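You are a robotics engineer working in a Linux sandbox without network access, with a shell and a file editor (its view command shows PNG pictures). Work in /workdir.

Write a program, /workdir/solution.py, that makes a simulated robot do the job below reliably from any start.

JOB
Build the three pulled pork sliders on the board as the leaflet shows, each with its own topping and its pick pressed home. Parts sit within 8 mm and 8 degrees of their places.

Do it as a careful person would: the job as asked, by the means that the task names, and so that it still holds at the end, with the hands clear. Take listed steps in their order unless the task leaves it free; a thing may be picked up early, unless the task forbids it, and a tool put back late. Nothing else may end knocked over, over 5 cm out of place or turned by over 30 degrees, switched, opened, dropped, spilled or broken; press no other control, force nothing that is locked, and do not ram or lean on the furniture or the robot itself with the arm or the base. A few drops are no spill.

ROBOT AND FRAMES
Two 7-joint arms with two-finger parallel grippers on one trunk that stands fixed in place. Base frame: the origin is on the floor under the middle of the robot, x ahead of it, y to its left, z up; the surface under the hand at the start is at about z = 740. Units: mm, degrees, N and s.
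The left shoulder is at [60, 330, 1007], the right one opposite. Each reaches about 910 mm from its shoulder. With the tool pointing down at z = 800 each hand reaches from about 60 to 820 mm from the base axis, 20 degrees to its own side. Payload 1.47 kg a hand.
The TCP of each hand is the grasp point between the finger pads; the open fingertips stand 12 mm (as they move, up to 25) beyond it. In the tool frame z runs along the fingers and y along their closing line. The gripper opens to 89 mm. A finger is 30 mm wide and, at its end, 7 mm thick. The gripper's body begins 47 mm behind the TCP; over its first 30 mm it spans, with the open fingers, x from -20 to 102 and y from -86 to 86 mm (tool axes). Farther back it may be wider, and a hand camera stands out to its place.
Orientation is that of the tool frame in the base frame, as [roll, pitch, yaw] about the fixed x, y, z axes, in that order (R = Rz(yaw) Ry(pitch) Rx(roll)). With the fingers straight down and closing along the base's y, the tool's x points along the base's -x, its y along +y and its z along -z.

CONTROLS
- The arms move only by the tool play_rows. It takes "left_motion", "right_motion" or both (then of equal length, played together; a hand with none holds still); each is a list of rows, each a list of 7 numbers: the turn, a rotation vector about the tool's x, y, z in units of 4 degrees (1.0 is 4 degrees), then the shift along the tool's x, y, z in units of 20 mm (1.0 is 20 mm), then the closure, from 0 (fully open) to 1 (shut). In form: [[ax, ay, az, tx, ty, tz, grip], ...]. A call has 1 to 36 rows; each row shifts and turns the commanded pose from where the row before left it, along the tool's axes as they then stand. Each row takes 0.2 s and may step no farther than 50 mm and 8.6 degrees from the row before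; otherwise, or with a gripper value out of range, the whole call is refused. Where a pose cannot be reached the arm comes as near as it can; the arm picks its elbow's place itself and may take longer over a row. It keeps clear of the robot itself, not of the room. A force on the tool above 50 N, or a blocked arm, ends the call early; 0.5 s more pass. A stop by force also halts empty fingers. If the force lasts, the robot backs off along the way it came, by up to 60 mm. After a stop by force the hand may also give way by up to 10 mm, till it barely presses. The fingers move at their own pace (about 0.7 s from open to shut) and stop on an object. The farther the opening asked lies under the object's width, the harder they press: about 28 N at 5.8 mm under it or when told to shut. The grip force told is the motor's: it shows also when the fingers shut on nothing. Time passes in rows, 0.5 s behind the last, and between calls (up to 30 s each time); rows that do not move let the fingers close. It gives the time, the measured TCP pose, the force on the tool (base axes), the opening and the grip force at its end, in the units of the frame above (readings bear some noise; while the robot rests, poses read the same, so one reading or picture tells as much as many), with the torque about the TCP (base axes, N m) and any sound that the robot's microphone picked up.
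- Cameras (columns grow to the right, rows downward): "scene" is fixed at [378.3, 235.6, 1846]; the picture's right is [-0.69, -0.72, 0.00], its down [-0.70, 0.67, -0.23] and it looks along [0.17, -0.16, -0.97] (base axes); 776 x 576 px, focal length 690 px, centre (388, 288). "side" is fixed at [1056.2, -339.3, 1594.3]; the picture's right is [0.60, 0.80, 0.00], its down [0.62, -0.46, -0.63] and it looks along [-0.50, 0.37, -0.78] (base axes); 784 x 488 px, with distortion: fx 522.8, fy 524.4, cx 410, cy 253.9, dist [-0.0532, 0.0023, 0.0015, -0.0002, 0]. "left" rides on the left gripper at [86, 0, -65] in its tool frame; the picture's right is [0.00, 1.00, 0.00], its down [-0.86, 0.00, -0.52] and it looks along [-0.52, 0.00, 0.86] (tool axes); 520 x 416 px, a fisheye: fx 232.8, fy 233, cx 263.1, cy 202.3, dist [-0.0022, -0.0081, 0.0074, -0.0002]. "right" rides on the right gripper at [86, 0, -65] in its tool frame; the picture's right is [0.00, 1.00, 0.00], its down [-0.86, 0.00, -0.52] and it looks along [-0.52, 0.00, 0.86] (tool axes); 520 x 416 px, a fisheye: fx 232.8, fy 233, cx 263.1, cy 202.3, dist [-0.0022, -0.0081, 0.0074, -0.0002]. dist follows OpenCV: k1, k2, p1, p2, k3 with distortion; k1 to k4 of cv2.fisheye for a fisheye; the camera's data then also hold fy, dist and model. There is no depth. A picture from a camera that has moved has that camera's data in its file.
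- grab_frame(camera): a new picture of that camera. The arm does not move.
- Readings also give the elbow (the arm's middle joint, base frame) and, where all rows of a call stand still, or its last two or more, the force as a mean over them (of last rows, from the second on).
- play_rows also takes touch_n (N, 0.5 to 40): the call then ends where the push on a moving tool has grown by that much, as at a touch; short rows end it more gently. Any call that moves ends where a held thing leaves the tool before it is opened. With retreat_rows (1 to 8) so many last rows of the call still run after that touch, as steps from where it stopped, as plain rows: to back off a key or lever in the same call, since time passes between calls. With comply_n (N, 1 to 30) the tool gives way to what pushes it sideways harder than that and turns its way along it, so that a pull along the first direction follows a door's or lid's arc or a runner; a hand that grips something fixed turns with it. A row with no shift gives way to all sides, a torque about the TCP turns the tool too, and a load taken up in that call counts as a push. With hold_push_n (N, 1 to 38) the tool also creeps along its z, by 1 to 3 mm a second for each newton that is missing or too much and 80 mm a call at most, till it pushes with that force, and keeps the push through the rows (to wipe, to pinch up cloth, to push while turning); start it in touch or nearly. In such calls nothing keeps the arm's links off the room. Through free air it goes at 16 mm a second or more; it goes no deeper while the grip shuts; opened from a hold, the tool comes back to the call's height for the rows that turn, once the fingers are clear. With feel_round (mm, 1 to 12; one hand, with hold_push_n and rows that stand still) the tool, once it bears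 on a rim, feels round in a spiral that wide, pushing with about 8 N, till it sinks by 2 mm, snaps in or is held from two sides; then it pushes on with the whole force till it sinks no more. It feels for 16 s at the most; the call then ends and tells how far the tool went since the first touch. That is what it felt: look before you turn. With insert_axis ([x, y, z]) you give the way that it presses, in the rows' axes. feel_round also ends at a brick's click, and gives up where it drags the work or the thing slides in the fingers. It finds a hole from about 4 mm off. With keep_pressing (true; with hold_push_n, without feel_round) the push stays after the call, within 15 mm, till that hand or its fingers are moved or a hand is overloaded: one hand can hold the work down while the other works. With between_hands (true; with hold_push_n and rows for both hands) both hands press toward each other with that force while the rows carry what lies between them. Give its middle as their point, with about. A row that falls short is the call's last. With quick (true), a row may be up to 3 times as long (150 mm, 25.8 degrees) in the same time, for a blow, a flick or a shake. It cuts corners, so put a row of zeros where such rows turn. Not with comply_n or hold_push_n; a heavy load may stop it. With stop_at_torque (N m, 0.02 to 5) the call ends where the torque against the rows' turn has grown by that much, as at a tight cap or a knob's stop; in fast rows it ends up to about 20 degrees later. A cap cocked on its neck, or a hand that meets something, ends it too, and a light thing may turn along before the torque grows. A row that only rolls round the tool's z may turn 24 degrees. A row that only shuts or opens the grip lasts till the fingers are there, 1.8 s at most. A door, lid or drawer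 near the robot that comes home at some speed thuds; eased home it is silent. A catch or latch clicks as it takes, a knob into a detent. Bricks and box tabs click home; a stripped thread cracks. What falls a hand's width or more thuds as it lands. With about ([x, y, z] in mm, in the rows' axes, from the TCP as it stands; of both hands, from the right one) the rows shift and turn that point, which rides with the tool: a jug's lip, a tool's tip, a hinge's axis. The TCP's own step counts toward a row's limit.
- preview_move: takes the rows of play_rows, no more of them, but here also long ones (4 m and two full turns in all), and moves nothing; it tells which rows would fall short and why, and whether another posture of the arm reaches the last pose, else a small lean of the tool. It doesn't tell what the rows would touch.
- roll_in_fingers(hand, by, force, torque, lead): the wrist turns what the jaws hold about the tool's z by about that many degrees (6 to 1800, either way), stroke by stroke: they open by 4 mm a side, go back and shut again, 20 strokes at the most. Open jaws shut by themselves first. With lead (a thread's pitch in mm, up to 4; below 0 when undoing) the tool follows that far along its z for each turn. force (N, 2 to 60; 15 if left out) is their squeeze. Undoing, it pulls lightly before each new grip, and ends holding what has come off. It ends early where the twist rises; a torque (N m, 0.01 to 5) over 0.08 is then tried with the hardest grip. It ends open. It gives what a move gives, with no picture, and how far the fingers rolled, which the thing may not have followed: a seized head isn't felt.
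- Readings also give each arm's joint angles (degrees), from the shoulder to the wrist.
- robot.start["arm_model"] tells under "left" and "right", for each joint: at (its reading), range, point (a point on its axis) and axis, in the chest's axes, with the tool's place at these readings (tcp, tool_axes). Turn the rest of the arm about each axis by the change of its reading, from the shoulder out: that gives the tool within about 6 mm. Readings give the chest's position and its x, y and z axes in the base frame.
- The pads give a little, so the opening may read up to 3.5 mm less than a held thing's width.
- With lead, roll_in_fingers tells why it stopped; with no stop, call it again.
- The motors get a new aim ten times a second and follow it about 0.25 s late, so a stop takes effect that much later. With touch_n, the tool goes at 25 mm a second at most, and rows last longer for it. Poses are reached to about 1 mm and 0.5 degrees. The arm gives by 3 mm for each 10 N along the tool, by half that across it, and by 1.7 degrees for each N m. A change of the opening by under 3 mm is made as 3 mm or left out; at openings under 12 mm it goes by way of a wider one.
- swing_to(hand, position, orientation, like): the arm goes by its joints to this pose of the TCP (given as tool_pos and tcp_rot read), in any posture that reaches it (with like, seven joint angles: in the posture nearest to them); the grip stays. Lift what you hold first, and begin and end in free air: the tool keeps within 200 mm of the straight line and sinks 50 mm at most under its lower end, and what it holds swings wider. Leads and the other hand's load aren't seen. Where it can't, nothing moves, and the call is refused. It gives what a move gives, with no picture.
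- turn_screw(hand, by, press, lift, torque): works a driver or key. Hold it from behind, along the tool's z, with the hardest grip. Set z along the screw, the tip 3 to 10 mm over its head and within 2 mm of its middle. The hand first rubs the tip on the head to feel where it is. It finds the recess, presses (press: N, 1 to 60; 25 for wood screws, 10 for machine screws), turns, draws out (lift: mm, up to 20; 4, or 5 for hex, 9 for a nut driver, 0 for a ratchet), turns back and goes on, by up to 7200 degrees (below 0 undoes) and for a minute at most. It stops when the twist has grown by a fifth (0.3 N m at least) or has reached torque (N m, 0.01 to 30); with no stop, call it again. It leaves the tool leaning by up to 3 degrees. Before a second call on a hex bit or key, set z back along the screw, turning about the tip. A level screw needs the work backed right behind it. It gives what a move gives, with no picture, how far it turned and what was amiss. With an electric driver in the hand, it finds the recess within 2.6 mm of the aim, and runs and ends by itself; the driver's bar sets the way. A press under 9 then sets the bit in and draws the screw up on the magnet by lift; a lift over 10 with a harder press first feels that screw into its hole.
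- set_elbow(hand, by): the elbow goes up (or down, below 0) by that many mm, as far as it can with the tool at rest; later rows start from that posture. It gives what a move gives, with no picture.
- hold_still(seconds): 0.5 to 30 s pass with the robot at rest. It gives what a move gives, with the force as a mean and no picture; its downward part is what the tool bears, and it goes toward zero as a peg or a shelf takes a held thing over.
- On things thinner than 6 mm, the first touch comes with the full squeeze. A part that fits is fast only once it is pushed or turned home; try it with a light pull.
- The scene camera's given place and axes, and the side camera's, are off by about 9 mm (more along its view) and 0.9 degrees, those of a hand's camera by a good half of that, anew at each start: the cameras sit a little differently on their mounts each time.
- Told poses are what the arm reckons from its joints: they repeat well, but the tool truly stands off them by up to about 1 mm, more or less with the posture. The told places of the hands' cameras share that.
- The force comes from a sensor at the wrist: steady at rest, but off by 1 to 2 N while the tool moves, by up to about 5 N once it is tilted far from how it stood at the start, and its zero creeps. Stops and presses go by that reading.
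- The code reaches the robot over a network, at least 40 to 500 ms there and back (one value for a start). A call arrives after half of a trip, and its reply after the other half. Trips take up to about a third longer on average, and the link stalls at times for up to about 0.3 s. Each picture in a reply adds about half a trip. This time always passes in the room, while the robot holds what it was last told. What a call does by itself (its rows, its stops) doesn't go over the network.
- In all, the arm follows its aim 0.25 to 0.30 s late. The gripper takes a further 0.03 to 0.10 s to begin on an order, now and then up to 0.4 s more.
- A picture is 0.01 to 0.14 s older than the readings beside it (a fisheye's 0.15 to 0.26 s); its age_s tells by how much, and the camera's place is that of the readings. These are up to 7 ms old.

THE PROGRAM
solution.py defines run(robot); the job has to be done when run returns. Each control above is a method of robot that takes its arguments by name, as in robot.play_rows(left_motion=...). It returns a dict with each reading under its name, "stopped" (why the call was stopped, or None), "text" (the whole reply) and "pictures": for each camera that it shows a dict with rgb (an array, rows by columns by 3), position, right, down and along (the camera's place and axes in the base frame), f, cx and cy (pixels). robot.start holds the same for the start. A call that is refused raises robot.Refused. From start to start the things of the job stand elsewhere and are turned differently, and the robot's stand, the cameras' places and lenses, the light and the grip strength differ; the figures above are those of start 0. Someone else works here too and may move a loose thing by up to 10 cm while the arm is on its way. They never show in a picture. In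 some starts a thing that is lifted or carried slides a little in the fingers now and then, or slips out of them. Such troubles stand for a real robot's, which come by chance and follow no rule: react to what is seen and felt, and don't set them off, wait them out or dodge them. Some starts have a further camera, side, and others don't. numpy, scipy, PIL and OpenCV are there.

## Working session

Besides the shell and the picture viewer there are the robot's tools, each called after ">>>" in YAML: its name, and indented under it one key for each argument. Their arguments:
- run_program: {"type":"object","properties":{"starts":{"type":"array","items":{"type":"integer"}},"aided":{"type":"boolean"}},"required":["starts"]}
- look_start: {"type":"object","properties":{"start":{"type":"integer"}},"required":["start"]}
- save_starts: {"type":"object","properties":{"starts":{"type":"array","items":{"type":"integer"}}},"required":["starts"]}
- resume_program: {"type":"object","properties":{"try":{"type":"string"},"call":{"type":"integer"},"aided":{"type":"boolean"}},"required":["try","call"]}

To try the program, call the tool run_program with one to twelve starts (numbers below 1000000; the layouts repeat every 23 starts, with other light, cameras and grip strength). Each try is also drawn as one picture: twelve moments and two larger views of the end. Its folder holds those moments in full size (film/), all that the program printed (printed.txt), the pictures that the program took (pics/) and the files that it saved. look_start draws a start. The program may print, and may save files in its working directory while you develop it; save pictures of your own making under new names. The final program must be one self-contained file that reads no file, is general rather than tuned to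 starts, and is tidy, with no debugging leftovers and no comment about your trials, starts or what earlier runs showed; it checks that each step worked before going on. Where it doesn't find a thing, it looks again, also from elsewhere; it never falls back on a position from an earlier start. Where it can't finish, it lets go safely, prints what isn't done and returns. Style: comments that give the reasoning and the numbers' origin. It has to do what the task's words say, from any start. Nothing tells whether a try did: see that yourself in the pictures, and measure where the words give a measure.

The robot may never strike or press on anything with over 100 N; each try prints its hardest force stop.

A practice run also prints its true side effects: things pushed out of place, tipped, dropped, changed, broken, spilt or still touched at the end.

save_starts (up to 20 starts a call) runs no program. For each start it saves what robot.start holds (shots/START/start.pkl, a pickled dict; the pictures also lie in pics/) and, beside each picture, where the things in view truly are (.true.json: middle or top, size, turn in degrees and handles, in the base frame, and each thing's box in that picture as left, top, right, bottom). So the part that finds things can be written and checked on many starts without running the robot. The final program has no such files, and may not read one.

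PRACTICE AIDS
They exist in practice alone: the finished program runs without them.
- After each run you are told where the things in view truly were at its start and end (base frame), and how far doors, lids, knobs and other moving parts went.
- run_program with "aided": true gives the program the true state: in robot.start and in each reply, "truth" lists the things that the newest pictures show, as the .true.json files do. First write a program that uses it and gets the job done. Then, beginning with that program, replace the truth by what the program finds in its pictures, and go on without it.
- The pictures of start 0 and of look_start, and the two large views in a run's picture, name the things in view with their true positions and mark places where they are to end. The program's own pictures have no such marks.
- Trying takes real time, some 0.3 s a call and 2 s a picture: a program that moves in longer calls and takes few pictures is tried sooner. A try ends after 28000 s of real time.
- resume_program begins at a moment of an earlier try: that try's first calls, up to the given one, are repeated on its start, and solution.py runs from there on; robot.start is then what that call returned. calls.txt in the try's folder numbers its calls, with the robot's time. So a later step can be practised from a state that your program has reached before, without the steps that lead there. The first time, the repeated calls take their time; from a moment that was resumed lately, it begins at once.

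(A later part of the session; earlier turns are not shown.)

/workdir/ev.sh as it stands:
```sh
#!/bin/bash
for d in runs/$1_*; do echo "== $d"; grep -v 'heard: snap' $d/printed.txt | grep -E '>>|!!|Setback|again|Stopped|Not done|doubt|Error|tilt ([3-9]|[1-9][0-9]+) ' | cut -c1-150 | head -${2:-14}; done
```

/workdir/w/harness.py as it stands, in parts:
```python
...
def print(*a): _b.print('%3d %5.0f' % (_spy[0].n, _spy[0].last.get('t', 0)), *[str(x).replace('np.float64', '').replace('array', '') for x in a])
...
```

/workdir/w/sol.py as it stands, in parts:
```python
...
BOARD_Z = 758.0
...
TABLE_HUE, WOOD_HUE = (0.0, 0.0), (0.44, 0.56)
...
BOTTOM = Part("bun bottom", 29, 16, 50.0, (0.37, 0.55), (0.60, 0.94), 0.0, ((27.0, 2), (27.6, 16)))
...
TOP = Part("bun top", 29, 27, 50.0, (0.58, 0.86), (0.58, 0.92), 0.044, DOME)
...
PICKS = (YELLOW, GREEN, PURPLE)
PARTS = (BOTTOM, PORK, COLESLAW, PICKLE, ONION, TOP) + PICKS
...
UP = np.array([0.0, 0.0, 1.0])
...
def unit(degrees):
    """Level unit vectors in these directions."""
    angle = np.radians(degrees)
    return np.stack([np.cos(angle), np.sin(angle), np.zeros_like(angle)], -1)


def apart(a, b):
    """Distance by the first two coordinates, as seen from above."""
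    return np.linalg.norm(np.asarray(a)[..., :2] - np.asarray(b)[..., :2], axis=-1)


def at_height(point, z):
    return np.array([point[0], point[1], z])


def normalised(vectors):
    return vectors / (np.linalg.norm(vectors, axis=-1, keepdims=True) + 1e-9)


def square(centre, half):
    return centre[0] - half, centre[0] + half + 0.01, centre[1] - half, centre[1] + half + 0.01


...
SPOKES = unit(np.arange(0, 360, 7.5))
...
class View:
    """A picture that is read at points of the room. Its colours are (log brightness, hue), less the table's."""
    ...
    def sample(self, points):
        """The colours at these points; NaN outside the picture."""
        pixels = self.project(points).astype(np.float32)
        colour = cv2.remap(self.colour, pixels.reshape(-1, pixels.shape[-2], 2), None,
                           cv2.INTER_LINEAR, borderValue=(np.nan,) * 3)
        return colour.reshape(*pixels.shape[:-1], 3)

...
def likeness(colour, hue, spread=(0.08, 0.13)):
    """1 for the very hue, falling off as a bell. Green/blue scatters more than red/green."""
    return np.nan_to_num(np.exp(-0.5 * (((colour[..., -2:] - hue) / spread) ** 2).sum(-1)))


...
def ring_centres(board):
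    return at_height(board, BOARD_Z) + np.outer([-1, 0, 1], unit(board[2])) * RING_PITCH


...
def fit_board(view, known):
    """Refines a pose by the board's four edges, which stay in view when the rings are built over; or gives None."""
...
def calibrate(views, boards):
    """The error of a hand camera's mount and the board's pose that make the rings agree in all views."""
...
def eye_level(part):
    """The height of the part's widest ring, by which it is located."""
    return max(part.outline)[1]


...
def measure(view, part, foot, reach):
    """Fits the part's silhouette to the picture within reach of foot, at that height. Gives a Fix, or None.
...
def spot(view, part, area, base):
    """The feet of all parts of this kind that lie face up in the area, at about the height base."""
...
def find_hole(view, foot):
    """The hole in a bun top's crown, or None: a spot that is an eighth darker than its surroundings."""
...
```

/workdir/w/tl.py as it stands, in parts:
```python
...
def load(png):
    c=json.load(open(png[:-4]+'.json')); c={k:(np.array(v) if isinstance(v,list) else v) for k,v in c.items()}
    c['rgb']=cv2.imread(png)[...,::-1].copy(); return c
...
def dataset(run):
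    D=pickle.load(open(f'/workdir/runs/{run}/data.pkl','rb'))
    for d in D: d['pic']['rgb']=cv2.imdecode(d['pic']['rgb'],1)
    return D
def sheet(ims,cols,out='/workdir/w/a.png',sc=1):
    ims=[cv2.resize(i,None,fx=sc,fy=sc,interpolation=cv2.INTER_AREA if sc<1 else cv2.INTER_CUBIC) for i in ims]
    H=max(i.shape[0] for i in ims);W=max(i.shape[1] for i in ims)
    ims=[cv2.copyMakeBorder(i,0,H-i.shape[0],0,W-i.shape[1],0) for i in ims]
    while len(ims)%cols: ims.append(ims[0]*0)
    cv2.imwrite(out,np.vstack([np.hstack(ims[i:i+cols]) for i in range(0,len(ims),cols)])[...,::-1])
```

>>> run_program:
  starts: [104,251,237,221,239,234,212,218]
  aided: true

```text
start 104: the program ran to its end; ended at 509 s after 325 calls; force stops 0; side effects: none; picture: runs/046_start104/film.png
truly, at the start (base frame, mm): slider board middle [559.0, 111.0, 749.0], turned -156.0 degrees; bun bottom middle [548.0, 463.0, 752.0], turned -68.0 degrees; pulled pork portion middle [667.0, -151.0, 753.0], turned -83.0 degrees; coleslaw portion middle [453.0, -193.0, 749.0], turned -85.0 degrees; bun top middle [635.0, 499.0, 757.0], turned -68.0 degrees; bun bottom middle [580.0, 385.0, 752.0], turned -68.0 degrees; pulled pork portion middle [678.0, -235.0, 753.0], turned -83.0 degrees; pickle slice middle [459.0, -271.0, 749.0], turned -85.0 degrees; bun top middle [667.0, 420.0, 757.0], turned -68.0 degrees; bun bottom middle [612.0, 306.0, 752.0], turned -68.0 degrees; pulled pork portion middle [689.0, -319.0, 753.0], turned -83.0 degrees; onion slice middle [447.0, -116.0, 749.0], turned -85.0 degrees; bun top middle [699.0, 341.0, 757.0], turned -68.0 degrees; yellow pick middle [768.0, 14.0, 777.0], turned -98.0 degrees; green pick middle [761.0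, -30.0, 777.0], turned -98.0 degrees; purple pick middle [774.0, 59.0, 777.0], turned -98.0 degrees
truly, at the end (base frame, mm): slider board middle [559.0, 111.0, 749.0], turned -156.0 degrees; bun bottom middle [478.0, 75.0, 766.0], turned -113.0 degrees; pulled pork portion middle [641.0, 147.0, 783.0], turned -62.0 degrees; coleslaw portion middle [639.0, 147.0, 797.0], turned -65.0 degrees; bun top middle [479.0, 74.0, 815.0], turned -114.0 degrees; bun bottom middle [557.0, 112.0, 766.0], turned -84.0 degrees; pulled pork portion middle [558.0, 111.0, 783.0], turned -50.0 degrees; pickle slice middle [559.0, 113.0, 797.0], turned -52.0 degrees; bun top middle [560.0, 112.0, 815.0], turned -101.0 degrees; bun bottom middle [639.0, 150.0, 766.0], turned -82.0 degrees; pulled pork portion middle [478.0, 76.0, 783.0], turned -39.0 degrees; onion slice middle [478.0, 75.0, 797.0], turned -70.0 degrees; bun top middle [641.0, 147.0, 815.0], turned -87.0 degrees; yellow pick middle [641.0, 147.0, 838.0], turned -92.0 degrees; green pick middle [560.0, 112.0, 838.0], turned -79.0 degrees; purple pick middle [479.0, 74.0, 838.0], turned -109.0 degrees
                                                                                                                                                                                                                                                                                                                                                                                                                                                                                                                                                                                                                                                                                                                                                                                                                                                                                                                                                                                                                                                                                                                                                                                                                                                                         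                                                                                                                                                                                                                                                                                                                                                                                                                                                                                                                                                                                                                                                                                                                                                                                                                                                                                                                                                                                                                                                                                                                                                                                                                                                                                                                         .

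start 251: the program ran to its end; ended at 703 s after 407 calls; force stops 0; side effects: none; picture: runs/046_start251/film.png
truly, at the start (base frame, mm): slider board middle [499.0, 119.0, 749.0], turned -23.0 degrees; bun bottom middle [565.0, 509.0, 752.0], turned -114.0 degrees; pulled pork portion middle [715.0, -70.0, 753.0], turned -85.0 degrees; coleslaw portion middle [537.0, -194.0, 749.0], turned -69.0 degrees; bun top middle [651.0, 470.0, 757.0], turned -114.0 degrees; bun bottom middle [530.0, 431.0, 752.0], turned -114.0 degrees; pulled pork portion middle [723.0, -154.0, 753.0], turned -85.0 degrees; pickle slice middle [565.0, -267.0, 749.0], turned -69.0 degrees; bun top middle [616.0, 393.0, 757.0], turned -114.0 degrees; bun bottom middle [496.0, 354.0, 752.0], turned -114.0 degrees; pulled pork portion middle [731.0, -239.0, 753.0], turned -85.0 degrees; onion slice middle [509.0, -121.0, 749.0], turned -69.0 degrees; bun top middle [581.0, 315.0, 757.0], turned -114.0 degrees; yellow pick middle [771.0, 79.0, 777.0], turned -79.0 degrees; green pick middle [779.0, 35.0, 777.0], turned -79.0 degrees; purple pick middle [762.0, 123.0, 777.0], turned -79.0 degrees
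truly, at the end (base frame, mm): slider board middle [499.0, 119.0, 749.0], turned -23.0 degrees; bun bottom middle [418.0, 152.0, 766.0], turned -160.0 degrees; pulled pork portion middle [580.0, 85.0, 783.0], turned -100.0 degrees; coleslaw portion middle [417.0, 153.0, 797.0], turned -31.0 degrees; bun top middle [418.0, 154.0, 815.0], turned -150.0 degrees; bun bottom middle [500.0, 117.0, 766.0], turned -152.0 degrees; pulled pork portion middle [499.0, 118.0, 783.0], turned -55.0 degrees; pickle slice middle [500.0, 120.0, 796.0], turned -32.0 degrees; bun top middle [501.0, 118.0, 814.0], turned -150.0 degrees; bun bottom middle [581.0, 83.0, 766.0], turned -142.0 degrees; pulled pork portion middle [415.0, 153.0, 783.0], turned -38.0 degrees; onion slice middle [581.0, 84.0, 797.0], turned -56.0 degrees; bun top middle [582.0, 83.0, 815.0], turned -138.0 degrees; yellow pick middle [418.0, 154.0, 838.0], turned -88.0 degrees; green pick middle [501.0, 118.0, 837.0], turned -84.0 degrees; purple pick middle [582.0, 83.0, 838.0], turned -88.0 degrees
                                                                                                                                                                                                                                                                                                                                                                                                                                                                                                                                                                                                                                                                                                                                                                                                                                                                                                                                                                                                                                                                                                                                                                                                                                                                                                                                                                            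                                                                                                                                                                                                                                                                                                                                                                                                                                                                                                                                                                                                                                                                                                                                                                                                                                                                                                                                                                                                                                                                                                                                                                                                                      .

start 237: the program ran to its end; ended at 537 s after 338 calls; force stops 0; side effects: none; picture: runs/046_start237/film.png
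truly, at the start (base frame, mm): slider board middle [537.0, 4.0, 749.0], turned -133.0 degrees; bun bottom middle [560.0, 425.0, 752.0], turned -69.0 degrees; pulled pork portion middle [700.0, -249.0, 753.0], turned -85.0 degrees; coleslaw portion middle [546.0, -307.0, 749.0], turned -92.0 degrees; bun top middle [648.0, 459.0, 757.0], turned -69.0 degrees; bun bottom middle [591.0, 345.0, 752.0], turned -69.0 degrees; pulled pork portion middle [707.0, -334.0, 753.0], turned -85.0 degrees; pickle slice middle [544.0, -385.0, 749.0], turned -92.0 degrees; bun top middle [679.0, 379.0, 757.0], turned -69.0 degrees; bun bottom middle [622.0, 266.0, 752.0], turned -69.0 degrees; pulled pork portion middle [713.0, -419.0, 753.0], turned -85.0 degrees; onion slice middle [549.0, -229.0, 749.0], turned -92.0 degrees; bun top middle [709.0, 300.0, 757.0], turned -69.0 degrees; yellow pick middle [743.0, 73.0, 777.0], turned -96.0 degrees; green pick middle [738.0, 28.0, 777.0], turned -96.0 degrees; purple pick middle [748.0, 118.0, 777.0], turned -96.0 degrees
truly, at the end (base frame, mm): slider board middle [537.0, 4.0, 749.0], turned -133.0 degrees; bun bottom middle [475.0, -60.0, 766.0], turned -123.0 degrees; pulled pork portion middle [598.0, 67.0, 783.0], turned -59.0 degrees; coleslaw portion middle [598.0, 69.0, 797.0], turned -58.0 degrees; bun top middle [476.0, -62.0, 815.0], turned -123.0 degrees; bun bottom middle [535.0, 4.0, 766.0], turned -93.0 degrees; pulled pork portion middle [536.0, 3.0, 783.0], turned -49.0 degrees; pickle slice middle [537.0, 3.0, 797.0], turned -80.0 degrees; bun top middle [539.0, 3.0, 815.0], turned -91.0 degrees; bun bottom middle [596.0, 68.0, 766.0], turned -89.0 degrees; pulled pork portion middle [475.0, -60.0, 783.0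], turned -43.0 degrees; onion slice middle [476.0, -61.0, 797.0], turned -71.0 degrees; bun top middle [598.0, 67.0, 815.0], turned -92.0 degrees; yellow pick middle [598.0, 67.0, 838.0], turned -106.0 degrees; green pick middle [539.0, 3.0, 838.0], turned -107.0 degrees; purple pick middle [476.0, -62.0, 838.0], turned -122.0 degrees
                                                                                                                                                                                                                                                                                                                                                                                                                                                                                                                                                                                                                                                                                                                                                                                                                                                                                                                                                                                                                                                                                                                                                                                                                                                                                                                                                                                                                                                                                                                                                                                                                                                                                                                                                                                                                                                                                                                                                                                                                                                                                                                                              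                                                                                                                                                                                                                                                                                                                                                                                                                                                    .

start 221: the program ran to its end; ended at 538 s after 324 calls; force stops 0; side effects: none; picture: runs/046_start221/film.png
truly, at the start (base frame, mm): slider board middle [539.0, 40.0, 749.0], turned 20.0 degrees; bun bottom middle [663.0, 427.0, 752.0], turned -110.0 degrees; pulled pork portion middle [681.0, -236.0, 753.0], turned -79.0 degrees; coleslaw portion middle [520.0, -246.0, 749.0], turned -101.0 degrees; bun top middle [751.0, 395.0, 757.0], turned -110.0 degrees; bun bottom middle [634.0, 347.0, 752.0], turned -110.0 degrees; pulled pork portion middle [696.0, -320.0, 753.0], turned -79.0 degrees; pickle slice middle [506.0, -323.0, 749.0], turned -101.0 degrees; bun top middle [722.0, 315.0, 757.0], turned -110.0 degrees; bun bottom middle [605.0, 268.0, 752.0], turned -110.0 degrees; pulled pork portion middle [712.0, -404.0, 753.0], turned -79.0 degrees; onion slice middle [535.0, -169.0, 749.0], turned -101.0 degrees; bun top middle [694.0, 236.0, 757.0], turned -110.0 degrees; yellow pick middle [754.0, 54.0, 777.0], turned -85.0 degrees; green pick middle [758.0, 9.0, 777.0], turned -85.0 degrees; purple pick middle [750.0, 98.0, 777.0], turned -85.0 degrees
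truly, at the end (base frame, mm): slider board middle [539.0, 40.0, 749.0], turned 20.0 degrees; bun bottom middle [455.0, 9.0, 766.0], turned -158.0 degrees; pulled pork portion middle [622.0, 71.0, 783.0], turned -53.0 degrees; coleslaw portion middle [622.0, 70.0, 797.0], turned -75.0 degrees; bun top middle [457.0, 9.0, 815.0], turned -154.0 degrees; bun bottom middle [539.0, 40.0, 766.0], turned -138.0 degrees; pulled pork portion middle [539.0, 38.0, 783.0], turned -43.0 degrees; pickle slice middle [540.0, 40.0, 796.0], turned -63.0 degrees; bun top middle [539.0, 38.0, 814.0], turned -139.0 degrees; bun bottom middle [620.0, 70.0, 766.0], turned -127.0 degrees; pulled pork portion middle [455.0, 10.0, 783.0], turned -34.0 degrees; onion slice middle [456.0, 8.0, 797.0], turned -79.0 degrees; bun top middle [622.0, 71.0, 815.0], turned -126.0 degrees; yellow pick middle [622.0, 71.0, 838.0], turned -73.0 degrees; green pick middle [539.0, 38.0, 837.0], turned -91.0 degrees; purple pick middle [457.0, 9.0, 838.0], turned -105.0 degrees
                                                                                                                                                                                                                                                                                                                                                                                                                                                                                                                                                                                                                                                                                                                                                                                                                                                                                                                                                                                                                                                                                                                                                                                                                                                                                                                                                                                            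                                                                                                                                                                                                                                                                                                                                                                                                                                                                                                                                                                                                                                                                                                                                                                                                                                                                                                                                                                                                                                                                                                                                                                                                      .

start 239: the program ran to its end; ended at 550 s after 350 calls; force stops 0; side effects: none; picture: runs/046_start239/film.png
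truly, at the start (base frame, mm): slider board middle [656.0, 12.0, 749.0], turned -93.0 degrees; bun bottom middle [589.0, 447.0, 752.0], turned -106.0 degrees; pulled pork portion middle [757.0, -260.0, 753.0], turned -101.0 degrees; coleslaw portion middle [542.0, -308.0, 749.0], turned -87.0 degrees; bun top middle [680.0, 422.0, 757.0], turned -106.0 degrees; bun bottom middle [566.0, 365.0, 752.0], turned -106.0 degrees; pulled pork portion middle [741.0, -343.0, 753.0], turned -101.0 degrees; pickle slice middle [546.0, -385.0, 749.0], turned -87.0 degrees; bun top middle [657.0, 340.0, 757.0], turned -106.0 degrees; bun bottom middle [544.0, 283.0, 752.0], turned -106.0 degrees; pulled pork portion middle [725.0, -427.0, 753.0], turned -101.0 degrees; onion slice middle [537.0, -230.0, 749.0], turned -87.0 degrees; bun top middle [634.0, 258.0, 757.0], turned -106.0 degrees; yellow pick middle [798.0, -113.0, 777.0], turned -76.0 degrees; green pick middle [808.0, -157.0, 777.0], turned -76.0 degrees; purple pick middle [787.0, -70.0, 777.0], turned -76.0 degrees
truly, at the end (base frame, mm): slider board middle [656.0, 12.0, 749.0], turned -93.0 degrees; bun bottom middle [651.0, -76.0, 766.0], turned -151.0 degrees; pulled pork portion middle [661.0, 99.0, 783.0], turned -69.0 degrees; coleslaw portion middle [661.0, 100.0, 797.0], turned -54.0 degrees; bun top middle [652.0, -77.0, 815.0], turned -149.0 degrees; bun bottom middle [655.0, 14.0, 766.0], turned -138.0 degrees; pulled pork portion middle [656.0, 13.0, 783.0], turned -71.0 degrees; pickle slice middle [654.0, 11.0, 797.0], turned -50.0 degrees; bun top middle [658.0, 14.0, 815.0], turned -132.0 degrees; bun bottom middle [659.0, 102.0, 766.0], turned -138.0 degrees; pulled pork portion middle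 [651.0, -77.0, 783.0], turned -69.0 degrees; onion slice middle [652.0, -77.0, 797.0], turned -75.0 degrees; bun top middle [663.0, 101.0, 815.0], turned -135.0 degrees; yellow pick middle [663.0, 101.0, 838.0], turned -58.0 degrees; green pick middle [658.0, 14.0, 838.0], turned -59.0 degrees; purple pick middle [652.0, -77.0, 838.0], turned -73.0 degrees
                                                                                                                                                                                                                                                                                                                                                                                                                                                                                                                                                                                                                                                                                                                                                                                                                                                                                                                                                                                                                                                                                                                                                                                                                                                                                                                                                                                                                                                                                                                                                                                                                                                                                                                                                                                                                                                                                                                                                                                                                                                                                                                        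                                                                                                                                                                                                                                                                                                                                                                                                                                                                          .

start 234: the program ran to its end; ended at 591 s after 355 calls; force stops 0; side effects: none; picture: runs/046_start234/film.png
truly, at the start (base frame, mm): slider board middle [615.0, 73.0, 749.0], turned -169.0 degrees; bun bottom middle [552.0, 430.0, 752.0], turned -92.0 degrees; pulled pork portion middle [711.0, -147.0, 753.0], turned -75.0 degrees; coleslaw portion middle [527.0, -235.0, 749.0], turned -72.0 degrees; bun top middle [646.0, 426.0, 757.0], turned -92.0 degrees; bun bottom middle [549.0, 345.0, 752.0], turned -92.0 degrees; pulled pork portion middle [733.0, -229.0, 753.0], turned -75.0 degrees; pickle slice middle [551.0, -309.0, 749.0], turned -72.0 degrees; bun top middle [643.0, 342.0, 757.0], turned -92.0 degrees; bun bottom middle [546.0, 260.0, 752.0], turned -92.0 degrees; pulled pork portion middle [755.0, -311.0, 753.0], turned -75.0 degrees; onion slice middle [503.0, -160.0, 749.0], turned -72.0 degrees; bun top middle [640.0, 257.0, 757.0], turned -92.0 degrees; yellow pick middle [803.0, 5.0, 777.0], turned -90.0 degrees; green pick middle [802.0, -40.0, 777.0], turned -90.0 degrees; purple pick middle [803.0, 50.0, 777.0], turned -90.0 degrees
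truly, at the end (base frame, mm): slider board middle [615.0, 73.0, 749.0], turned -169.0 degrees; bun bottom middle [527.0, 54.0, 766.0], turned -126.0 degrees; pulled pork portion middle [703.0, 90.0, 783.0], turned -62.0 degrees; coleslaw portion middle [702.0, 92.0, 797.0], turned -51.0 degrees; bun top middle [527.0, 54.0, 815.0], turned -132.0 degrees; bun bottom middle [615.0, 72.0, 766.0], turned -119.0 degrees; pulled pork portion middle [614.0, 72.0, 783.0], turned -46.0 degrees; pickle slice middle [616.0, 73.0, 796.0], turned -39.0 degrees; bun top middle [616.0, 72.0, 814.0], turned -119.0 degrees; bun bottom middle [702.0, 91.0, 766.0], turned -102.0 degrees; pulled pork portion middle [529.0, 56.0, 783.0], turned -39.0 degrees; onion slice middle [527.0, 54.0, 797.0], turned -54.0 degrees; bun top middle [704.0, 89.0, 815.0], turned -103.0 degrees; yellow pick middle [704.0, 89.0, 838.0], turned -71.0 degrees; green pick middle [616.0, 72.0, 837.0], turned -76.0 degrees; purple pick middle [527.0, 54.0, 838.0], turned -71.0 degrees
                                                                                                                                                                                                                                                                                                                                                                                                                                                                                                                                                                                                                                                                                                                                                                                                                                                                                                                                                                                                                                                                                                                                                                                                                                                                                                                                                                                       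                                                                                                                                                                                                                                                                                                                                                                                                                                                                                                                                                                                                                                                                                                                                                                                                                                                                                                                                                                                                                                                                                                                                                                                                           .

start 212: the program ran to its end; ended at 506 s after 327 calls; force stops 0; side effects: none; picture: runs/046_start212/film.png
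truly, at the start (base frame, mm): slider board middle [584.0, -6.0, 749.0], turned -54.0 degrees; bun bottom middle [588.0, 429.0, 752.0], turned -105.0 degrees; pulled pork portion middle [733.0, -227.0, 753.0], turned -95.0 degrees; coleslaw portion middle [579.0, -354.0, 749.0], turned -92.0 degrees; bun top middle [679.0, 406.0, 757.0], turned -105.0 degrees; bun bottom middle [566.0, 347.0, 752.0], turned -105.0 degrees; pulled pork portion middle [727.0, -312.0, 753.0], turned -95.0 degrees; pickle slice middle [576.0, -432.0, 749.0], turned -92.0 degrees; bun top middle [657.0, 323.0, 757.0], turned -105.0 degrees; bun bottom middle [545.0, 265.0, 752.0], turned -105.0 degrees; pulled pork portion middle [720.0, -397.0, 753.0], turned -95.0 degrees; onion slice middle [583.0, -276.0, 749.0], turned -92.0 degrees; bun top middle [636.0, 241.0, 757.0], turned -105.0 degrees; yellow pick middle [781.0, -36.0, 777.0], turned -90.0 degrees; green pick middle [781.0, -81.0, 777.0], turned -90.0 degrees; purple pick middle [781.0, 9.0, 777.0], turned -90.0 degrees
truly, at the end (base frame, mm): slider board middle [584.0, -6.0, 749.0], turned -54.0 degrees; bun bottom middle [532.0, 65.0, 766.0], turned -145.0 degrees; pulled pork portion middle [636.0, -78.0, 783.0], turned -78.0 degrees; coleslaw portion middle [532.0, 64.0, 797.0], turned -50.0 degrees; bun top middle [531.0, 66.0, 815.0], turned -141.0 degrees; bun bottom middle [584.0, -6.0, 766.0], turned -139.0 degrees; pulled pork portion middle [583.0, -7.0, 783.0], turned -65.0 degrees; pickle slice middle [581.0, -6.0, 796.0], turned -80.0 degrees; bun top middle [585.0, -7.0, 815.0], turned -135.0 degrees; bun bottom middle [637.0, -77.0, 766.0], turned -133.0 degrees; pulled pork portion middle [530.0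, 64.0, 783.0], turned -49.0 degrees; onion slice middle [637.0, -79.0, 797.0], turned -75.0 degrees; bun top middle [638.0, -78.0, 815.0], turned -132.0 degrees; yellow pick middle [531.0, 66.0, 838.0], turned -72.0 degrees; green pick middle [585.0, -7.0, 837.0], turned -77.0 degrees; purple pick middle [638.0, -78.0, 838.0], turned -101.0 degrees
                                                                                                                                                                                                                                                                                                                                                                                                                                                                                                                                                                                                                                                                                                                                                                                                                                                                                                                                                                                                                                                                                                                                                                                                                                                                                                                                                                                                                                                                                                                                                                                                                                                                                                                                                                                                                                                                                                                                                                                                                                                                                                                                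                                                                                                                                                                                                                                                                                                                                                                                                                                                                  .

start 218: the program ran to its end; ended at 567 s after 322 calls; force stops 0; side effects: none; picture: runs/046_start218/film.png
truly, at the start (base frame, mm): slider board middle [542.0, 42.0, 749.0], turned -150.0 degrees; bun bottom middle [620.0, 510.0, 752.0], turned -109.0 degrees; pulled pork portion middle [701.0, -173.0, 753.0], turned -86.0 degrees; coleslaw portion middle [511.0, -265.0, 749.0], turned -84.0 degrees; bun top middle [709.0, 479.0, 757.0], turned -109.0 degrees; bun bottom middle [592.0, 430.0, 752.0], turned -109.0 degrees; pulled pork portion middle [706.0, -258.0, 753.0], turned -86.0 degrees; pickle slice middle [520.0, -343.0, 749.0], turned -84.0 degrees; bun top middle [681.0, 399.0, 757.0], turned -109.0 degrees; bun bottom middle [564.0, 350.0, 752.0], turned -109.0 degrees; pulled pork portion middle [712.0, -343.0, 753.0], turned -86.0 degrees; onion slice middle [502.0, -187.0, 749.0], turned -84.0 degrees; bun top middle [653.0, 319.0, 757.0], turned -109.0 degrees; yellow pick middle [739.0, 91.0, 777.0], turned -85.0 degrees; green pick middle [743.0, 46.0, 777.0], turned -85.0 degrees; purple pick middle [735.0, 136.0, 777.0], turned -85.0 degrees
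truly, at the end (base frame, mm): slider board middle [542.0, 42.0, 749.0], turned -150.0 degrees; bun bottom middle [463.0, -2.0, 766.0], turned -167.0 degrees; pulled pork portion middle [620.0, 87.0, 783.0], turned -64.0 degrees; coleslaw portion middle [619.0, 87.0, 797.0], turned -56.0 degrees; bun top middle [465.0, -4.0, 815.0], turned -163.0 degrees; bun bottom middle [542.0, 42.0, 766.0], turned -150.0 degrees; pulled pork portion middle [541.0, 42.0, 783.0], turned -55.0 degrees; pickle slice middle [542.0, 41.0, 797.0], turned -45.0 degrees; bun top middle [542.0, 43.0, 815.0], turned -147.0 degrees; bun bottom middle [617.0, 86.0, 766.0], turned -136.0 degrees; pulled pork portion middle [465.0, -2.0, 783.0], turned -46.0 degrees; onion slice middle [465.0, -1.0, 797.0], turned -63.0 degrees; bun top middle [620.0, 86.0, 815.0], turned -130.0 degrees; yellow pick middle [620.0, 86.0, 838.0], turned -104.0 degrees; green pick middle [542.0, 43.0, 838.0], turned -94.0 degrees; purple pick middle [465.0, -4.0, 838.0], turned -109.0 degrees
                                                                                                                                                                                                                                                                                                                                                                                                                                                                                                                                                                                                                                                                                                                                                                                                                                                                                                                                                                                                                                                                                                                                                                                                                                                                                                                                                                                     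                                                                                                                                                                                                                                                                                                                                                                                                                                                                                                                                                                                                                                                                                                                                                                                                                                                                                                                                                                                                                                                                                                                                                                                                             .
```

```bash
cd /workdir && ./ev.sh 046 10 | cut -c1-130; for d in runs/04[26]_*; do echo "$d: mounts $(grep -o 'mounts.*' $d/printed.txt | tr -d ' ' | cut -c7-) heldNone $(grep -c 'held None' $d/printed.txt) pokes $(grep -c poke $d/printed.txt) minsup $(grep -E 'found|inspect' $d/printed.txt | awk '{print $NF}' | sort -n | head -2 | tr '\n' ' ')"; done
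```

```text
== runs/046_start104
 95   153    >> stopped in row 1 (right hand): the held thing left the tool; the commanded  (52.5, 7.0, [667.0, -151.2, 773.6])
 96   155    >> stopped in row 2 (right hand): the held thing left the tool; the commanded  (52.5, 3.4, [666.8, -151.2, 773.8])
== runs/046_start212
 92   150    >> stopped in row 2 (right hand): the held thing left the tool; the commanded  (52.0, 4.4, [733.7, -227.1, 773.4])
157   242    >> stopped in row 2 (right hand): the held thing left the tool; the commanded  (43.7, 9.9, [575.7, -433.2, 773.8])
225   346    >> stopped in row 2 (left hand): the held thing left the tool; the commanded p (54.1, 11.1, [675.1, 405.9, 774.1])
== runs/046_start218
206   365    >> stopped in row 1 (left hand): the held thing left the tool; the commanded p (52.0, 6.0, [677.7, 400.1, 773.2])
207   366    >> stopped in row 2 (left hand): the held thing left the tool; the commanded p (54.0, 6.3, [677.6, 399.8, 773.0])
== runs/046_start221
== runs/046_start234
 44    82    ~ held bun bottom [642.0, 112.0, 779.0] tilt 3 pic 15
 77   132 Setback: the fingers got no clean hold of the bun bottom.
189   314    >> right hand out of reach, approached as far as the arm can: row 1 (row 1: th
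190   315    >> right hand out of reach, approached as far as the arm can: row 1 (row 1: th
191   316    >> right hand out of reach, approached as far as the arm can: row 1 (row 1: th
== runs/046_start237
 49    86    ~ held bun bottom [541.0, 96.0, 778.0] tilt 3 pic 17
117   193   site in doubt [ 536.5    2.5 -133.4]
136   220    >> stopped in row 2 (right hand): the held thing left the tool; the commanded  (53.0, 0.1, [712.4, -418.6, 773.7])
139   226   site in doubt [ 536.7    2.7 -133.4]
== runs/046_start239
 43    76    ~ held bun bottom [603.0, 123.0, 782.0] tilt 4 pic 15
171   274    >> stopped in row 5 (right hand): the held thing left the tool; the commanded  (45.8, 0.1, [567.0, -169.1, 794.7])
172   275 Setback: the onion slipped out of the fingers.
215   337    >> stopped in row 2 (left hand): the held thing left the tool; the commanded p (53.2, 7.2, [631.8, 258.2, 773.0])
216   338    >> stopped in row 2 (left hand): the held thing left the tool; the commanded p (53.5, 8.1, [632.0, 258.3, 773.5])
== runs/046_start251
 42    82    >> stopped in row 2 (left hand): the held thing left the tool; the commanded p (50.9, 3.8, [495.5, 353.2, 773.2])
 59   109    >> stopped in row 2 (left hand): the held thing left the tool; the commanded p (51.6, 8.1, [529.7, 431.1, 773.1])
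 60   110    >> stopped in row 2 (left hand): the held thing left the tool; the commanded p (51.1, 1.4, [529.2, 431.1, 772.8])
 61   112    >> stopped in row 2 (left hand): the held thing left the tool; the commanded p (52.8, 11.8, [529.1, 431.1, 773.1])
 87   154    >> left hand out of reach, approached as far as the arm can: row 1 (row 1: joi
 87   154 Setback: the bun bottom did not get to its place.
136   241   site in doubt [499.2 117.5 -23. ]
157   273   site in doubt None
178   307   site in doubt [497.2 118.2 -23. ]
242   428    >> stopped in row 2 (right hand): the held thing left the tool; the commanded  (45.6, 2.5, [562.5, -267.6, 773.1])
runs/042_start100: mounts [[1.3,-0.19,2.25,-0.2,0.51,0.26],[-0.08,-0.12,2.02,0.07,0.21,-0.64]] heldNone 0 pokes 3 minsup 0.69 0.69 
runs/042_start101: mounts [[3.63,7.09,0.77,0.06,0.23,-0.53],[1.03,1.51,-4.44,-0.09,0.09,-0.01]] heldNone 0 pokes 3 minsup 0.77 0.88 
runs/042_start102: mounts [[-6.82,-1.47,0.29,0.12,-0.18,-0.21],[-1.94,-0.87,-2.99,0.16,-0.83,0.11]] heldNone 0 pokes 3 minsup 0.62 0.62 
runs/042_start103: mounts [[-0.51,3.87,4.25,-0.05,-0.08,-0.36],[-3.55,-0.02,0.19,-0.01,-0.77,0.11]] heldNone 0 pokes 3 minsup 0.71 0.73 
runs/042_start104: mounts [[0.0,0.0,0.0,0.0,0.0,0.0],[0.0,0.0,0.0,0.0,0.0,0.0]] heldNone 0 pokes 0 minsup 3. 
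runs/042_start105: mounts [[3.35,-2.71,-11.55,0.48,-0.09,-0.09],[6.28,6.77,-0.34,0.33,0.0,0.38]] heldNone 0 pokes 3 minsup 0.73 0.77 
runs/046_start104: mounts [[1.19,1.69,-4.94,0.29,0.05,0.42],[0.4,1.82,-22.13,-0.64,-0.09,0.17]] heldNone 0 pokes 3 minsup 0.73 0.75 
runs/046_start212: mounts [[-3.17,6.22,-6.39,0.04,-0.31,0.11],[-3.47,1.78,-6.1,0.05,0.0,0.58]] heldNone 0 pokes 3 minsup 0.65 0.67 
runs/046_start218: mounts [[2.46,1.09,-8.78,-0.64,-0.23,0.44],[4.31,-0.48,-1.73,-0.03,-0.3,0.2]] heldNone 0 pokes 3 minsup 0.73 0.77 
runs/046_start221: mounts [[1.67,5.19,-1.71,-0.09,-0.66,-0.31],[-3.68,-1.54,3.8,0.49,0.16,0.26]] heldNone 0 pokes 3 minsup 0.67 0.77 
runs/046_start234: mounts [[-3.12,1.41,0.03,-0.07,-0.25,0.54],[3.43,-3.36,3.29,-0.11,-0.21,0.28]] heldNone 0 pokes 3 minsup 0.58 0.79 
runs/046_start237: mounts [[-5.61,4.82,-4.1,0.19,-0.1,0.45],[-1.78,2.56,10.01,-0.04,-0.34,0.31]] heldNone 0 pokes 3 minsup 0.67 0.77 
runs/046_start239: mounts [[3.41,8.05,-6.57,-0.02,-0.51,-0.4],[4.23,-2.08,1.96,-0.21,-0.4,-0.25]] heldNone 0 pokes 3 minsup 0.69 0.73 
runs/046_start251: mounts [[2.46,-2.5,-0.9,0.26,-0.02,0.08],[-2.27,-1.0,-1.74,0.32,0.13,-0.18]] heldNone 0 pokes 3 minsup 0.65 0.77 
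```

```bash
cd /workdir && awk '$1>=70 && $1<=80' runs/046_start234/printed.txt | cut -c1-140; awk '$1>=186 && $1<=197' runs/046_start234/printed.txt | cut -c1-160|head -12; echo; awk '$1>=80 && $1<=104' runs/046_start251/printed.txt | cut -c1-160; awk '$1>=155 && $1<=164' runs/046_start251/printed.txt | cut -c1-160; python3 - <<'E'
import sys; sys.path.insert(0,'w')
from tl import *
A=dataset('046_start251');B=dataset('046_start237')
ims=[d['pic']['rgb'] for d in A if d['n'] in (136,157,178)]+[d['pic']['rgb'] for d in B if d['n'] in (117,)]
sheet(ims,4,sc=0.9)
E
```

```text
 72   123   found bun bottom [552.  429.5 740.7] on 744.0 miss 0.0 swell 0.5 support 1.00
 74   128   settling 49.6 0.1
 75   129   settling 49.6 0.1
 76   130   settling 49.6 0.0
 77   132   settling 46.4 0.1
 77   132 Setback: the fingers got no clean hold of the bun bottom.
189   314    >> right hand out of reach, approached as far as the arm can: row 1 (row 1: th
189   314   short [ -1.8  -0.2 -38.1] 38.14302033137913 [  25.4   68.9   71.6   27.8  107.3  -71.7 -163.3]
190   315    >> right hand out of reach, approached as far as the arm can: row 1 (row 1: th
190   315   short [ -0.2  -0.9 -33.7] 33.71260891713963 [  24.3   69.3   76.6   29.3  102.4  -73.  -162.1]
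191   316    >> right hand out of reach, approached as far as the arm can: row 1 (row 1: th
191   316   short [ -1.9  -1.3 -29. ] 29.091235793620044 [  22.8   70.5   84.5   31.7   94.9  -75.3 -160.5]
195   323    ~ AT pickle slice [616.0, 73.0, 797.0] tilt 0 pic 52
195   323   inspect 1 pickle [0.5 0.2] swell 0.7 support 1.00

 82   142   found bun bottom [571.3 479.3 741.5] on 744.0 miss 0.0 swell -0.9 support 1.00
 84   147   grip 51.1 2.7 [-0.5 -0.2  2.2]
 86   153    ~ held bun bottom [364.0, 182.0, 778.0] tilt 1 pic 25
 86   153   below None
 86   153   held (([-0. ,  0.2,  0. ]), (-2.5), (0.81)) 51.1 2.3
 87   154    >> left hand out of reach, approached as far as the arm can: row 1 (row 1: joi
 87   154   short [-53.5  28.5   0. ] 60.679488054990514 [  38.3   -3.9  -11.3  152.   173.7   -1.9 -173.2]
 87   154 Setback: the bun bottom did not get to its place.
155   268   grip 52.0 5.4 [ 0.2 -0.5  2. ]
157   273    ~ held pulled pork portion [456.0, 74.0, 794.0] tilt 0 pic 44
157   273   site in doubt None
160   276    ~ held pulled pork portion [463.0, 84.0, 894.0] tilt 0 pic 45
162   278    ~ held pulled pork portion [456.0, 73.0, 795.0] tilt 0 pic 46
162   278   below None
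162   278   held (([0.9, 0.5, 0. ]), (-1.1), (0.9)) 51.6 5.7
```

View /workdir/w/a.png

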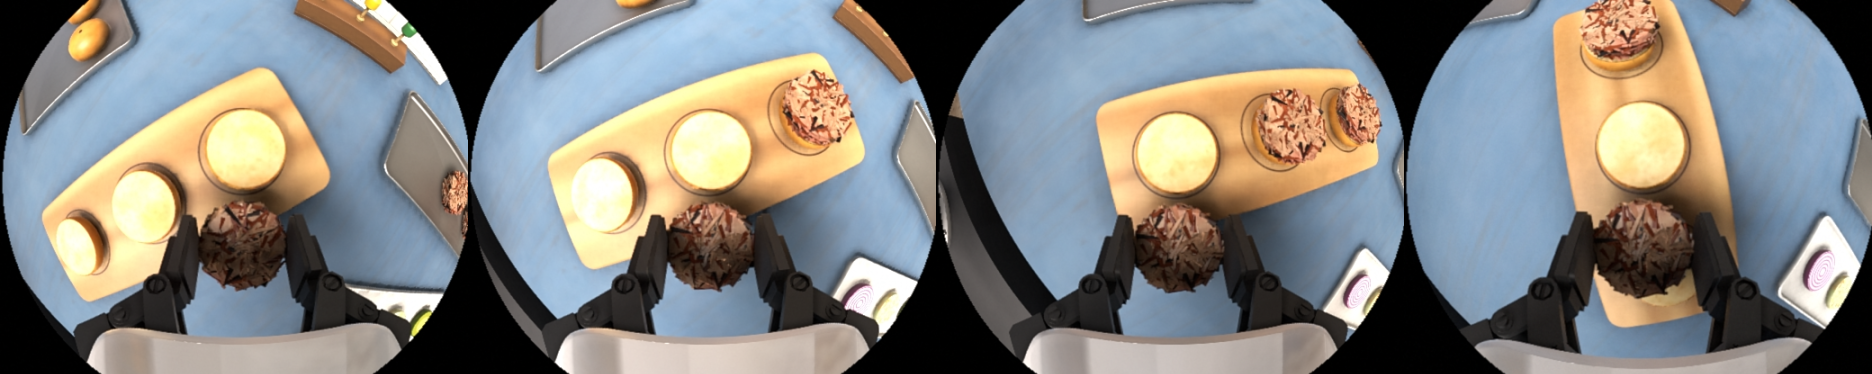

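```bash
cd /workdir && cat > w/t4.py <<'E'
import sys; sys.path.insert(0,'/workdir/w')
from tl import *
from sol import *
def table_rgb(p):
    v=View(p); m=(np.linalg.norm(v.colour[...,1:],axis=2)<0.06)&(np.abs(v.colour[...,0])<0.25)
    return np.median(p['rgb'][m],0)
if __name__=='__main__':
    R=[]
    for s in list(range(23))+list(range(200,260)):
        S=pickle.load(open(f'/workdir/shots/{s}/start.pkl','rb'))
        for cam in ('left','right'): R.append((table_rgb(S['pictures'][cam]),s,cam[0]))
    R.sort(key=lambda r:-r[0][0]); print([(r[0].astype(int).tolist(),)+r[1:] for r in R[:10]]); print(np.percentile([r[0] for r in R],[0,10,50,90,100],axis=0))
    for run in ('046_start251','046_start237','042_start100','042_start103'):
        D=dataset(run)
        for cam in ('left','right'): print(run,cam,np.percentile([table_rgb(d['pic'])[0] for d in D if d['cam']==cam],[0,25,50,75,100]))
E
python3 w/t4.py
```

```text
[([140, 166, 191], 251, 'r'), ([139, 169, 198], 237, 'r'), ([131, 168, 204], 216, 'r'), ([130, 165, 189], 225, 'r'), ([118, 134, 153], 209, 'r'), ([116, 147, 175], 7, 'r'), ([114, 142, 171], 249, 'l'), ([113, 139, 157], 10, 'l'), ([113, 143, 165], 10, 'r'), ([113, 132, 149], 18, 'r')]
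[[ 65.   84.  101. ]
 [ 76.   95.  115. ]
 [ 90.5 113.  135. ]
 [110.  133.  158. ]
 [140.  169.  204. ]]
046_start251 left [ 88.  98. 103. 106. 115.]
046_start251 right [129. 138. 144. 148. 161.]
046_start237 left [ 87.  100.2 105.  110.  122. ]
046_start237 right [ 91.   98.5 110.  117.  136. ]
042_start100 left [66. 73. 75. 79. 88.]
042_start100 right [ 78.   87.   92.   97.8 108. ]
042_start103 left [ 73.   80.   84.   91.2 103. ]
042_start103 right [ 74.   80.5  90.   97.  109. ]
```

```bash
cd /workdir && cat > w/t5.py <<'E'
# replay of logged pictures with another exposure: which vision steps fail
import sys; sys.path.insert(0,'/workdir/w')
from tl import *
import sol,collections,io,contextlib
from sol import *
from t4 import table_rgb
sol.print=lambda *a:None
def kind(n): return next(p for p in PARTS if p.name.split()[-1] in n and p.name.split()[0] in n)
def foot(t): return np.array(t['centre'])-kind(t['name']).height/2*UP
def check(run,level):
    D=dataset(run); out=collections.Counter(); tot=collections.Counter()
    gain={c:level/np.median([table_rgb(d['pic'])[0] for d in D[1::5] if d['cam']==c]) if level else 1 for c in ('left','right')}
    def view(d): return View(dict(d['pic'],rgb=np.clip(d['pic']['rgb']*gain[d['cam']],0,255).astype(np.uint8)),d['mount'])
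    def rec(k,ok): tot[k]+=1; out[k]+=not ok
    for cam in gain:
        S=[d for d in D if d['cam']==cam and 'calibrate_hand' in d['tag']][1:6]; V=[view(d) for d in S]; B=[fit_board(v,d['board']) for v,d in zip(V,S)]
        try: ok=[i for i in range(5) if B[i] is not None]; m,_=calibrate([V[i] for i in ok],[B[i] for i in ok]); rec('calib',len(ok)>=4 and np.abs(m-[d['mount'] for d in D if d['cam']==cam][-1]).max()<2)
        except Exception: rec('calib',False)
    for i,d in enumerate(D):
        tag=d['tag']; T=[t for t in d['truth'] if 'board' not in t['name']]
        if d['cam']=='scene' or 'calibrate_hand' in tag or 'recover' in tag or 'find_tumbled' in tag or not T: continue
        v=view(d)
        if 'hover' in tag and 'sight' in tag:
            t=min(T,key=lambda t:apart(t['centre'],d['state']['position'])); p=kind(t['name']); f=foot(t)
            fix=measure(v,p,f+[2,-1,0],max(4,p.radius//4)); rec('hover '+p.name,fix and apart(fix.foot,f)<3)
            a=view(D[i-1]); rec('above '+p.name,any(apart(g,f)<6 for g in spot(a,p,square(f,60),f[2])))
            for q in PARTS:
                if q is not p and (p in PICKS)==(q in PICKS) and any(apart(g,f)<15 for g in spot(a,q,square(f,40),f[2])): rec(p.name+' as '+q.name,False)
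        elif 'present' in tag or 'inspect' in tag:
            w='present' if 'present' in tag else 'inspect'
            b=fit_board(v,d['board']); rec(w+' board',b is not None and apart(b,d['board'])<4)
            st=d['state']; aim=st['position']+40*normalised(st['axes'][:,2]*[1,1,0]) if w=='present' else v.position
            k=int(np.argmin(apart(ring_centres(d['board']),aim)))
            names=[n for n in d['stacks'][k] if 'pick' not in n]
            if names:
                p=next(q for q in PARTS if q.name==names[-1]); t=min([t for t in T if kind(t['name']) is p],key=lambda t:apart(t['centre'],ring_centres(d['board'])[k])); f=foot(t)
                fix=measure(v,p,at_height(ring_centres(d['board'])[k],f[2]),8); rec(w+' '+p.name,fix and apart(fix.foot,f)<3)
                if not fix and p is BOTTOM and likeness(v.sample(ring_centres(d['board'])[k]+15*SPOKES),WOOD_HUE,(0.12,0.2)).mean()>0.4: rec('BARE',False)
                if fix and p is TOP and w=='present': h=find_hole(v,fix.foot); rec('hole',h is not None and apart(h,f)<2.5)
                if 'pick' in d['stacks'][k][-1] and fix:
                    q=next(q for q in PARTS if q.name==d['stacks'][k][-1]); rec('inspect '+q.name,measure(v,q,fix.foot+6*UP,4))
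    return {k:'%d/%d'%(out[k],tot[k]) for k in out if out[k]}
if __name__=='__main__':
    for run in sys.argv[2:]:
        for level in map(int,sys.argv[1].split(',')): print(run,level,check(run,level),flush=True)
E
(python3 w/t5.py 0,125,145 042_start100 042_start103 046_start251 > w/o1.txt &  python3 w/t5.py 0,125,145 042_start102 042_start105 046_start237 > w/o2.txt; wait); cat w/o1.txt w/o2.txt
```

```text
042_start100 0 {'inspect pulled pork': '1/4', 'present pulled pork': '1/4'}
042_start100 125 {'present bun bottom': '3/3', 'inspect pulled pork': '1/4', 'BARE': '1/1', 'present pulled pork': '1/4'}
042_start100 145 {'present board': '1/15', 'inspect bun bottom': '3/3', 'present bun bottom': '3/3', 'inspect pulled pork': '1/4', 'present pulled pork': '1/4', 'inspect onion': '1/1', 'present coleslaw': '1/1', 'inspect bun top': '1/9', 'inspect yellow pick': '1/2'}
042_start103 0 {'inspect pulled pork': '1/4', 'present pulled pork': '1/4'}
042_start103 125 {'present board': '3/15', 'inspect bun bottom': '1/3', 'present bun bottom': '3/3', 'inspect pulled pork': '1/4', 'above coleslaw': '1/1', 'present pulled pork': '1/4', 'above onion': '1/1', 'present coleslaw': '1/1', 'present onion': '1/1'}
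042_start103 145 {'calib': '1/2', 'above bun bottom': '3/3', 'bun bottom as coleslaw': '3/3', 'present board': '7/15', 'inspect bun bottom': '3/3', 'present bun bottom': '3/3', 'inspect pulled pork': '1/4', 'above coleslaw': '1/1', 'present pulled pork': '2/4', 'above onion': '1/1', 'inspect onion': '1/1', 'present coleslaw': '1/1', 'inspect bun top': '1/9', 'present onion': '1/1'}
046_start251 0 {'above bun bottom': '1/5', 'present board': '2/19', 'inspect bun bottom': '3/6', 'present bun bottom': '6/6', 'inspect pulled pork': '1/4', 'present pulled pork': '1/4'}
046_start251 125 {'above bun bottom': '1/5', 'present board': '2/19', 'inspect bun bottom': '4/6', 'present bun bottom': '6/6', 'inspect pulled pork': '1/4', 'present pulled pork': '1/4'}
046_start251 145 {'above bun bottom': '1/5', 'present board': '2/19', 'inspect bun bottom': '5/6', 'present bun bottom': '6/6', 'inspect pulled pork': '1/4', 'present pulled pork': '1/4', 'present onion': '1/1', 'above yellow pick': '1/1', 'inspect yellow pick': '1/2'}
042_start102 0 {'inspect pulled pork': '1/4', 'present pulled pork': '1/4'}
042_start102 125 {'inspect bun bottom': '2/3', 'present bun bottom': '3/3', 'inspect pulled pork': '1/4', 'present pulled pork': '1/4'}
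042_start102 145 {'above bun bottom': '3/3', 'bun bottom as coleslaw': '3/3', 'present board': '1/15', 'inspect bun bottom': '3/3', 'present bun bottom': '3/3', 'inspect pulled pork': '1/4', 'above coleslaw': '1/1', 'present pulled pork': '1/4', 'above onion': '1/1', 'inspect onion': '1/1', 'inspect bun top': '2/9', 'present onion': '1/1', 'inspect yellow pick': '1/2'}
042_start105 0 {'hover bun bottom': '1/4', 'above bun bottom': '1/4', 'present bun bottom': '4/5', 'inspect pulled pork': '1/4', 'BARE': '1/1', 'present pulled pork': '4/4'}
042_start105 125 {'hover bun bottom': '1/4', 'above bun bottom': '1/4', 'inspect bun bottom': '1/5', 'present bun bottom': '5/5', 'inspect pulled pork': '1/4', 'present pulled pork': '4/4'}
042_start105 145 {'hover bun bottom': '1/4', 'above bun bottom': '1/4', 'present board': '3/17', 'inspect bun bottom': '5/5', 'present bun bottom': '5/5', 'inspect pulled pork': '1/4', 'present pulled pork': '2/4', 'above onion': '1/1', 'inspect onion': '1/1', 'present onion': '1/1'}
046_start237 0 {'hover bun bottom': '1/4', 'above bun bottom': '1/4', 'present bun bottom': '3/5', 'inspect pulled pork': '1/4', 'present pulled pork': '1/4'}
046_start237 125 {'hover bun bottom': '1/4', 'above bun bottom': '1/4', 'present board': '1/17', 'inspect bun bottom': '2/5', 'present bun bottom': '5/5', 'inspect pulled pork': '1/4', 'present pulled pork': '1/4', 'present onion': '1/1'}
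046_start237 145 {'hover bun bottom': '1/4', 'above bun bottom': '1/4', 'present board': '6/17', 'inspect bun bottom': '5/5', 'present bun bottom': '5/5', 'inspect pulled pork': '1/4', 'above coleslaw': '1/1', 'present pulled pork': '1/4', 'above onion': '1/1', 'inspect onion': '1/1', 'inspect bun top': '1/9', 'present onion': '1/1', 'present bun top': '1/3', 'inspect yellow pick': '2/2'}
```

```bash
cd /workdir && cat > w/t6.py <<'E'
import sys; sys.path.insert(0,'/workdir/w')
from t5 import *
A=collections.defaultdict(list)
for run in sys.argv[1:]:
    for d in dataset(run)[13::2]:
        if d['cam']=='scene' or d['board'] is None: continue
        v=View(d['pic'],d['mount']); lv=table_rgb(d['pic'])[0]
        for t in d['truth']:
            if t['tilt']>5 or np.degrees(np.arccos(normalised(np.array(t['centre'])-v.position)@v.axes[2]))>40: continue
            if 'board' in t['name']:
                P=at_height(d['board'],BOARD_Z)+np.linspace(-130,130,30)[:,None]*unit(d['board'][2])+np.array([-48,48])[:,None,None]*unit(d['board'][2]+90); hue=WOOD_HUE; n='wood'
            else:
                p=kind(t['name']); P=foot(t)+max(eye_level(p),p.height-8)*UP+np.linspace(.2,.7,5)[:,None,None]*max(p.outline)[0]*SPOKES; hue=p.hue; n=p.name
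            c=np.nanmedian(v.sample(P).reshape(-1,3),0)
            if apart(c[1:],hue[:2])<0.25: A[n].append((c[0]+(2*c[1]+c[2])/3,c[0]-(c[1]+2*c[2])/3,lv))
for n,a in A.items():
    a=np.array(a); a=a[a[:,2]<95]; print(n,len(a),'red',np.percentile(a[:,0],[5,50,90,99]).round(2).tolist(),'blue',np.percentile(a[:,1],[50,99]).round(2).tolist())
E
python3 w/t6.py 042_start100 042_start101 042_start102 042_start103 042_start105 046_start221 046_start212 046_start234 046_start218 046_start239 2>/dev/null; grep -E 'doubt|Setback|below' runs/042_start105/printed.txt | cut -c1-100 | head -20
```

```text
bun bottom 236 red [-0.4, 0.65, 0.86, 0.94] blue [-0.27, 0.18]
bun top 294 red [0.03, 0.68, 0.8, 0.87] blue [-0.75, -0.53]
wood 160 red [0.41, 0.61, 0.71, 0.81] blue [-0.4, -0.09]
pulled pork 126 red [-0.81, 0.36, 0.49, 0.57] blue [-0.58, -0.37]
coleslaw 62 red [-0.94, 0.79, 0.93, 0.97] blue [0.12, 0.44]
yellow pick 35 red [0.67, 0.83, 0.91, 0.98] blue [-0.99, -0.79]
green pick 58 red [-2.01, -0.35, -0.22, -0.14] blue [-0.67, -0.48]
pickle 33 red [-0.49, 0.64, 0.78, 0.83] blue [-0.42, -0.22]
onion 71 red [-1.11, 0.76, 0.94, 1.03] blue [0.31, 0.6]
purple pick 50 red [-1.78, 0.07, 0.17, 0.22] blue [-0.05, 0.12]
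 44    80   below None
 69   116   below None
 85   141   below None
102   170   below None
102   170   site in doubt [ 517.9   78.3 -162.6]
107   176   below (([-1. , -1.1]), (-0.6), (1.0))
123   203   below None
123   203   site in doubt [ 517.2   77.5 -162.7]
128   209   below None
144   238   below (([-1.1, -1.4]), (-0.5), (0.98))
164   275   below (([ 0.5, -1.4]), (-0.0), (0.73))
180   304   below (([ 1.6, -2.3]), (-0.6), (0.81))
198   331   below (([ 1.1, -1.9]), (0.0), (0.75))
215   360   below (([ 0.1, -2.7]), (0.2), (0.98))
231   385   below (([-2.7, -2.6]), (0.8), (1.0))
247   413   below (([ 0.7, -0.6]), (0.1), (1.0))
266   444   below (([ 0.5, -0.6]), (-0.3), (1.0))
292   487   below (([-0.2, -0.9]), (-0.1), (1.0))
319   532   below (([-2.2,  1.2]), (-0.2), (0.96))
```

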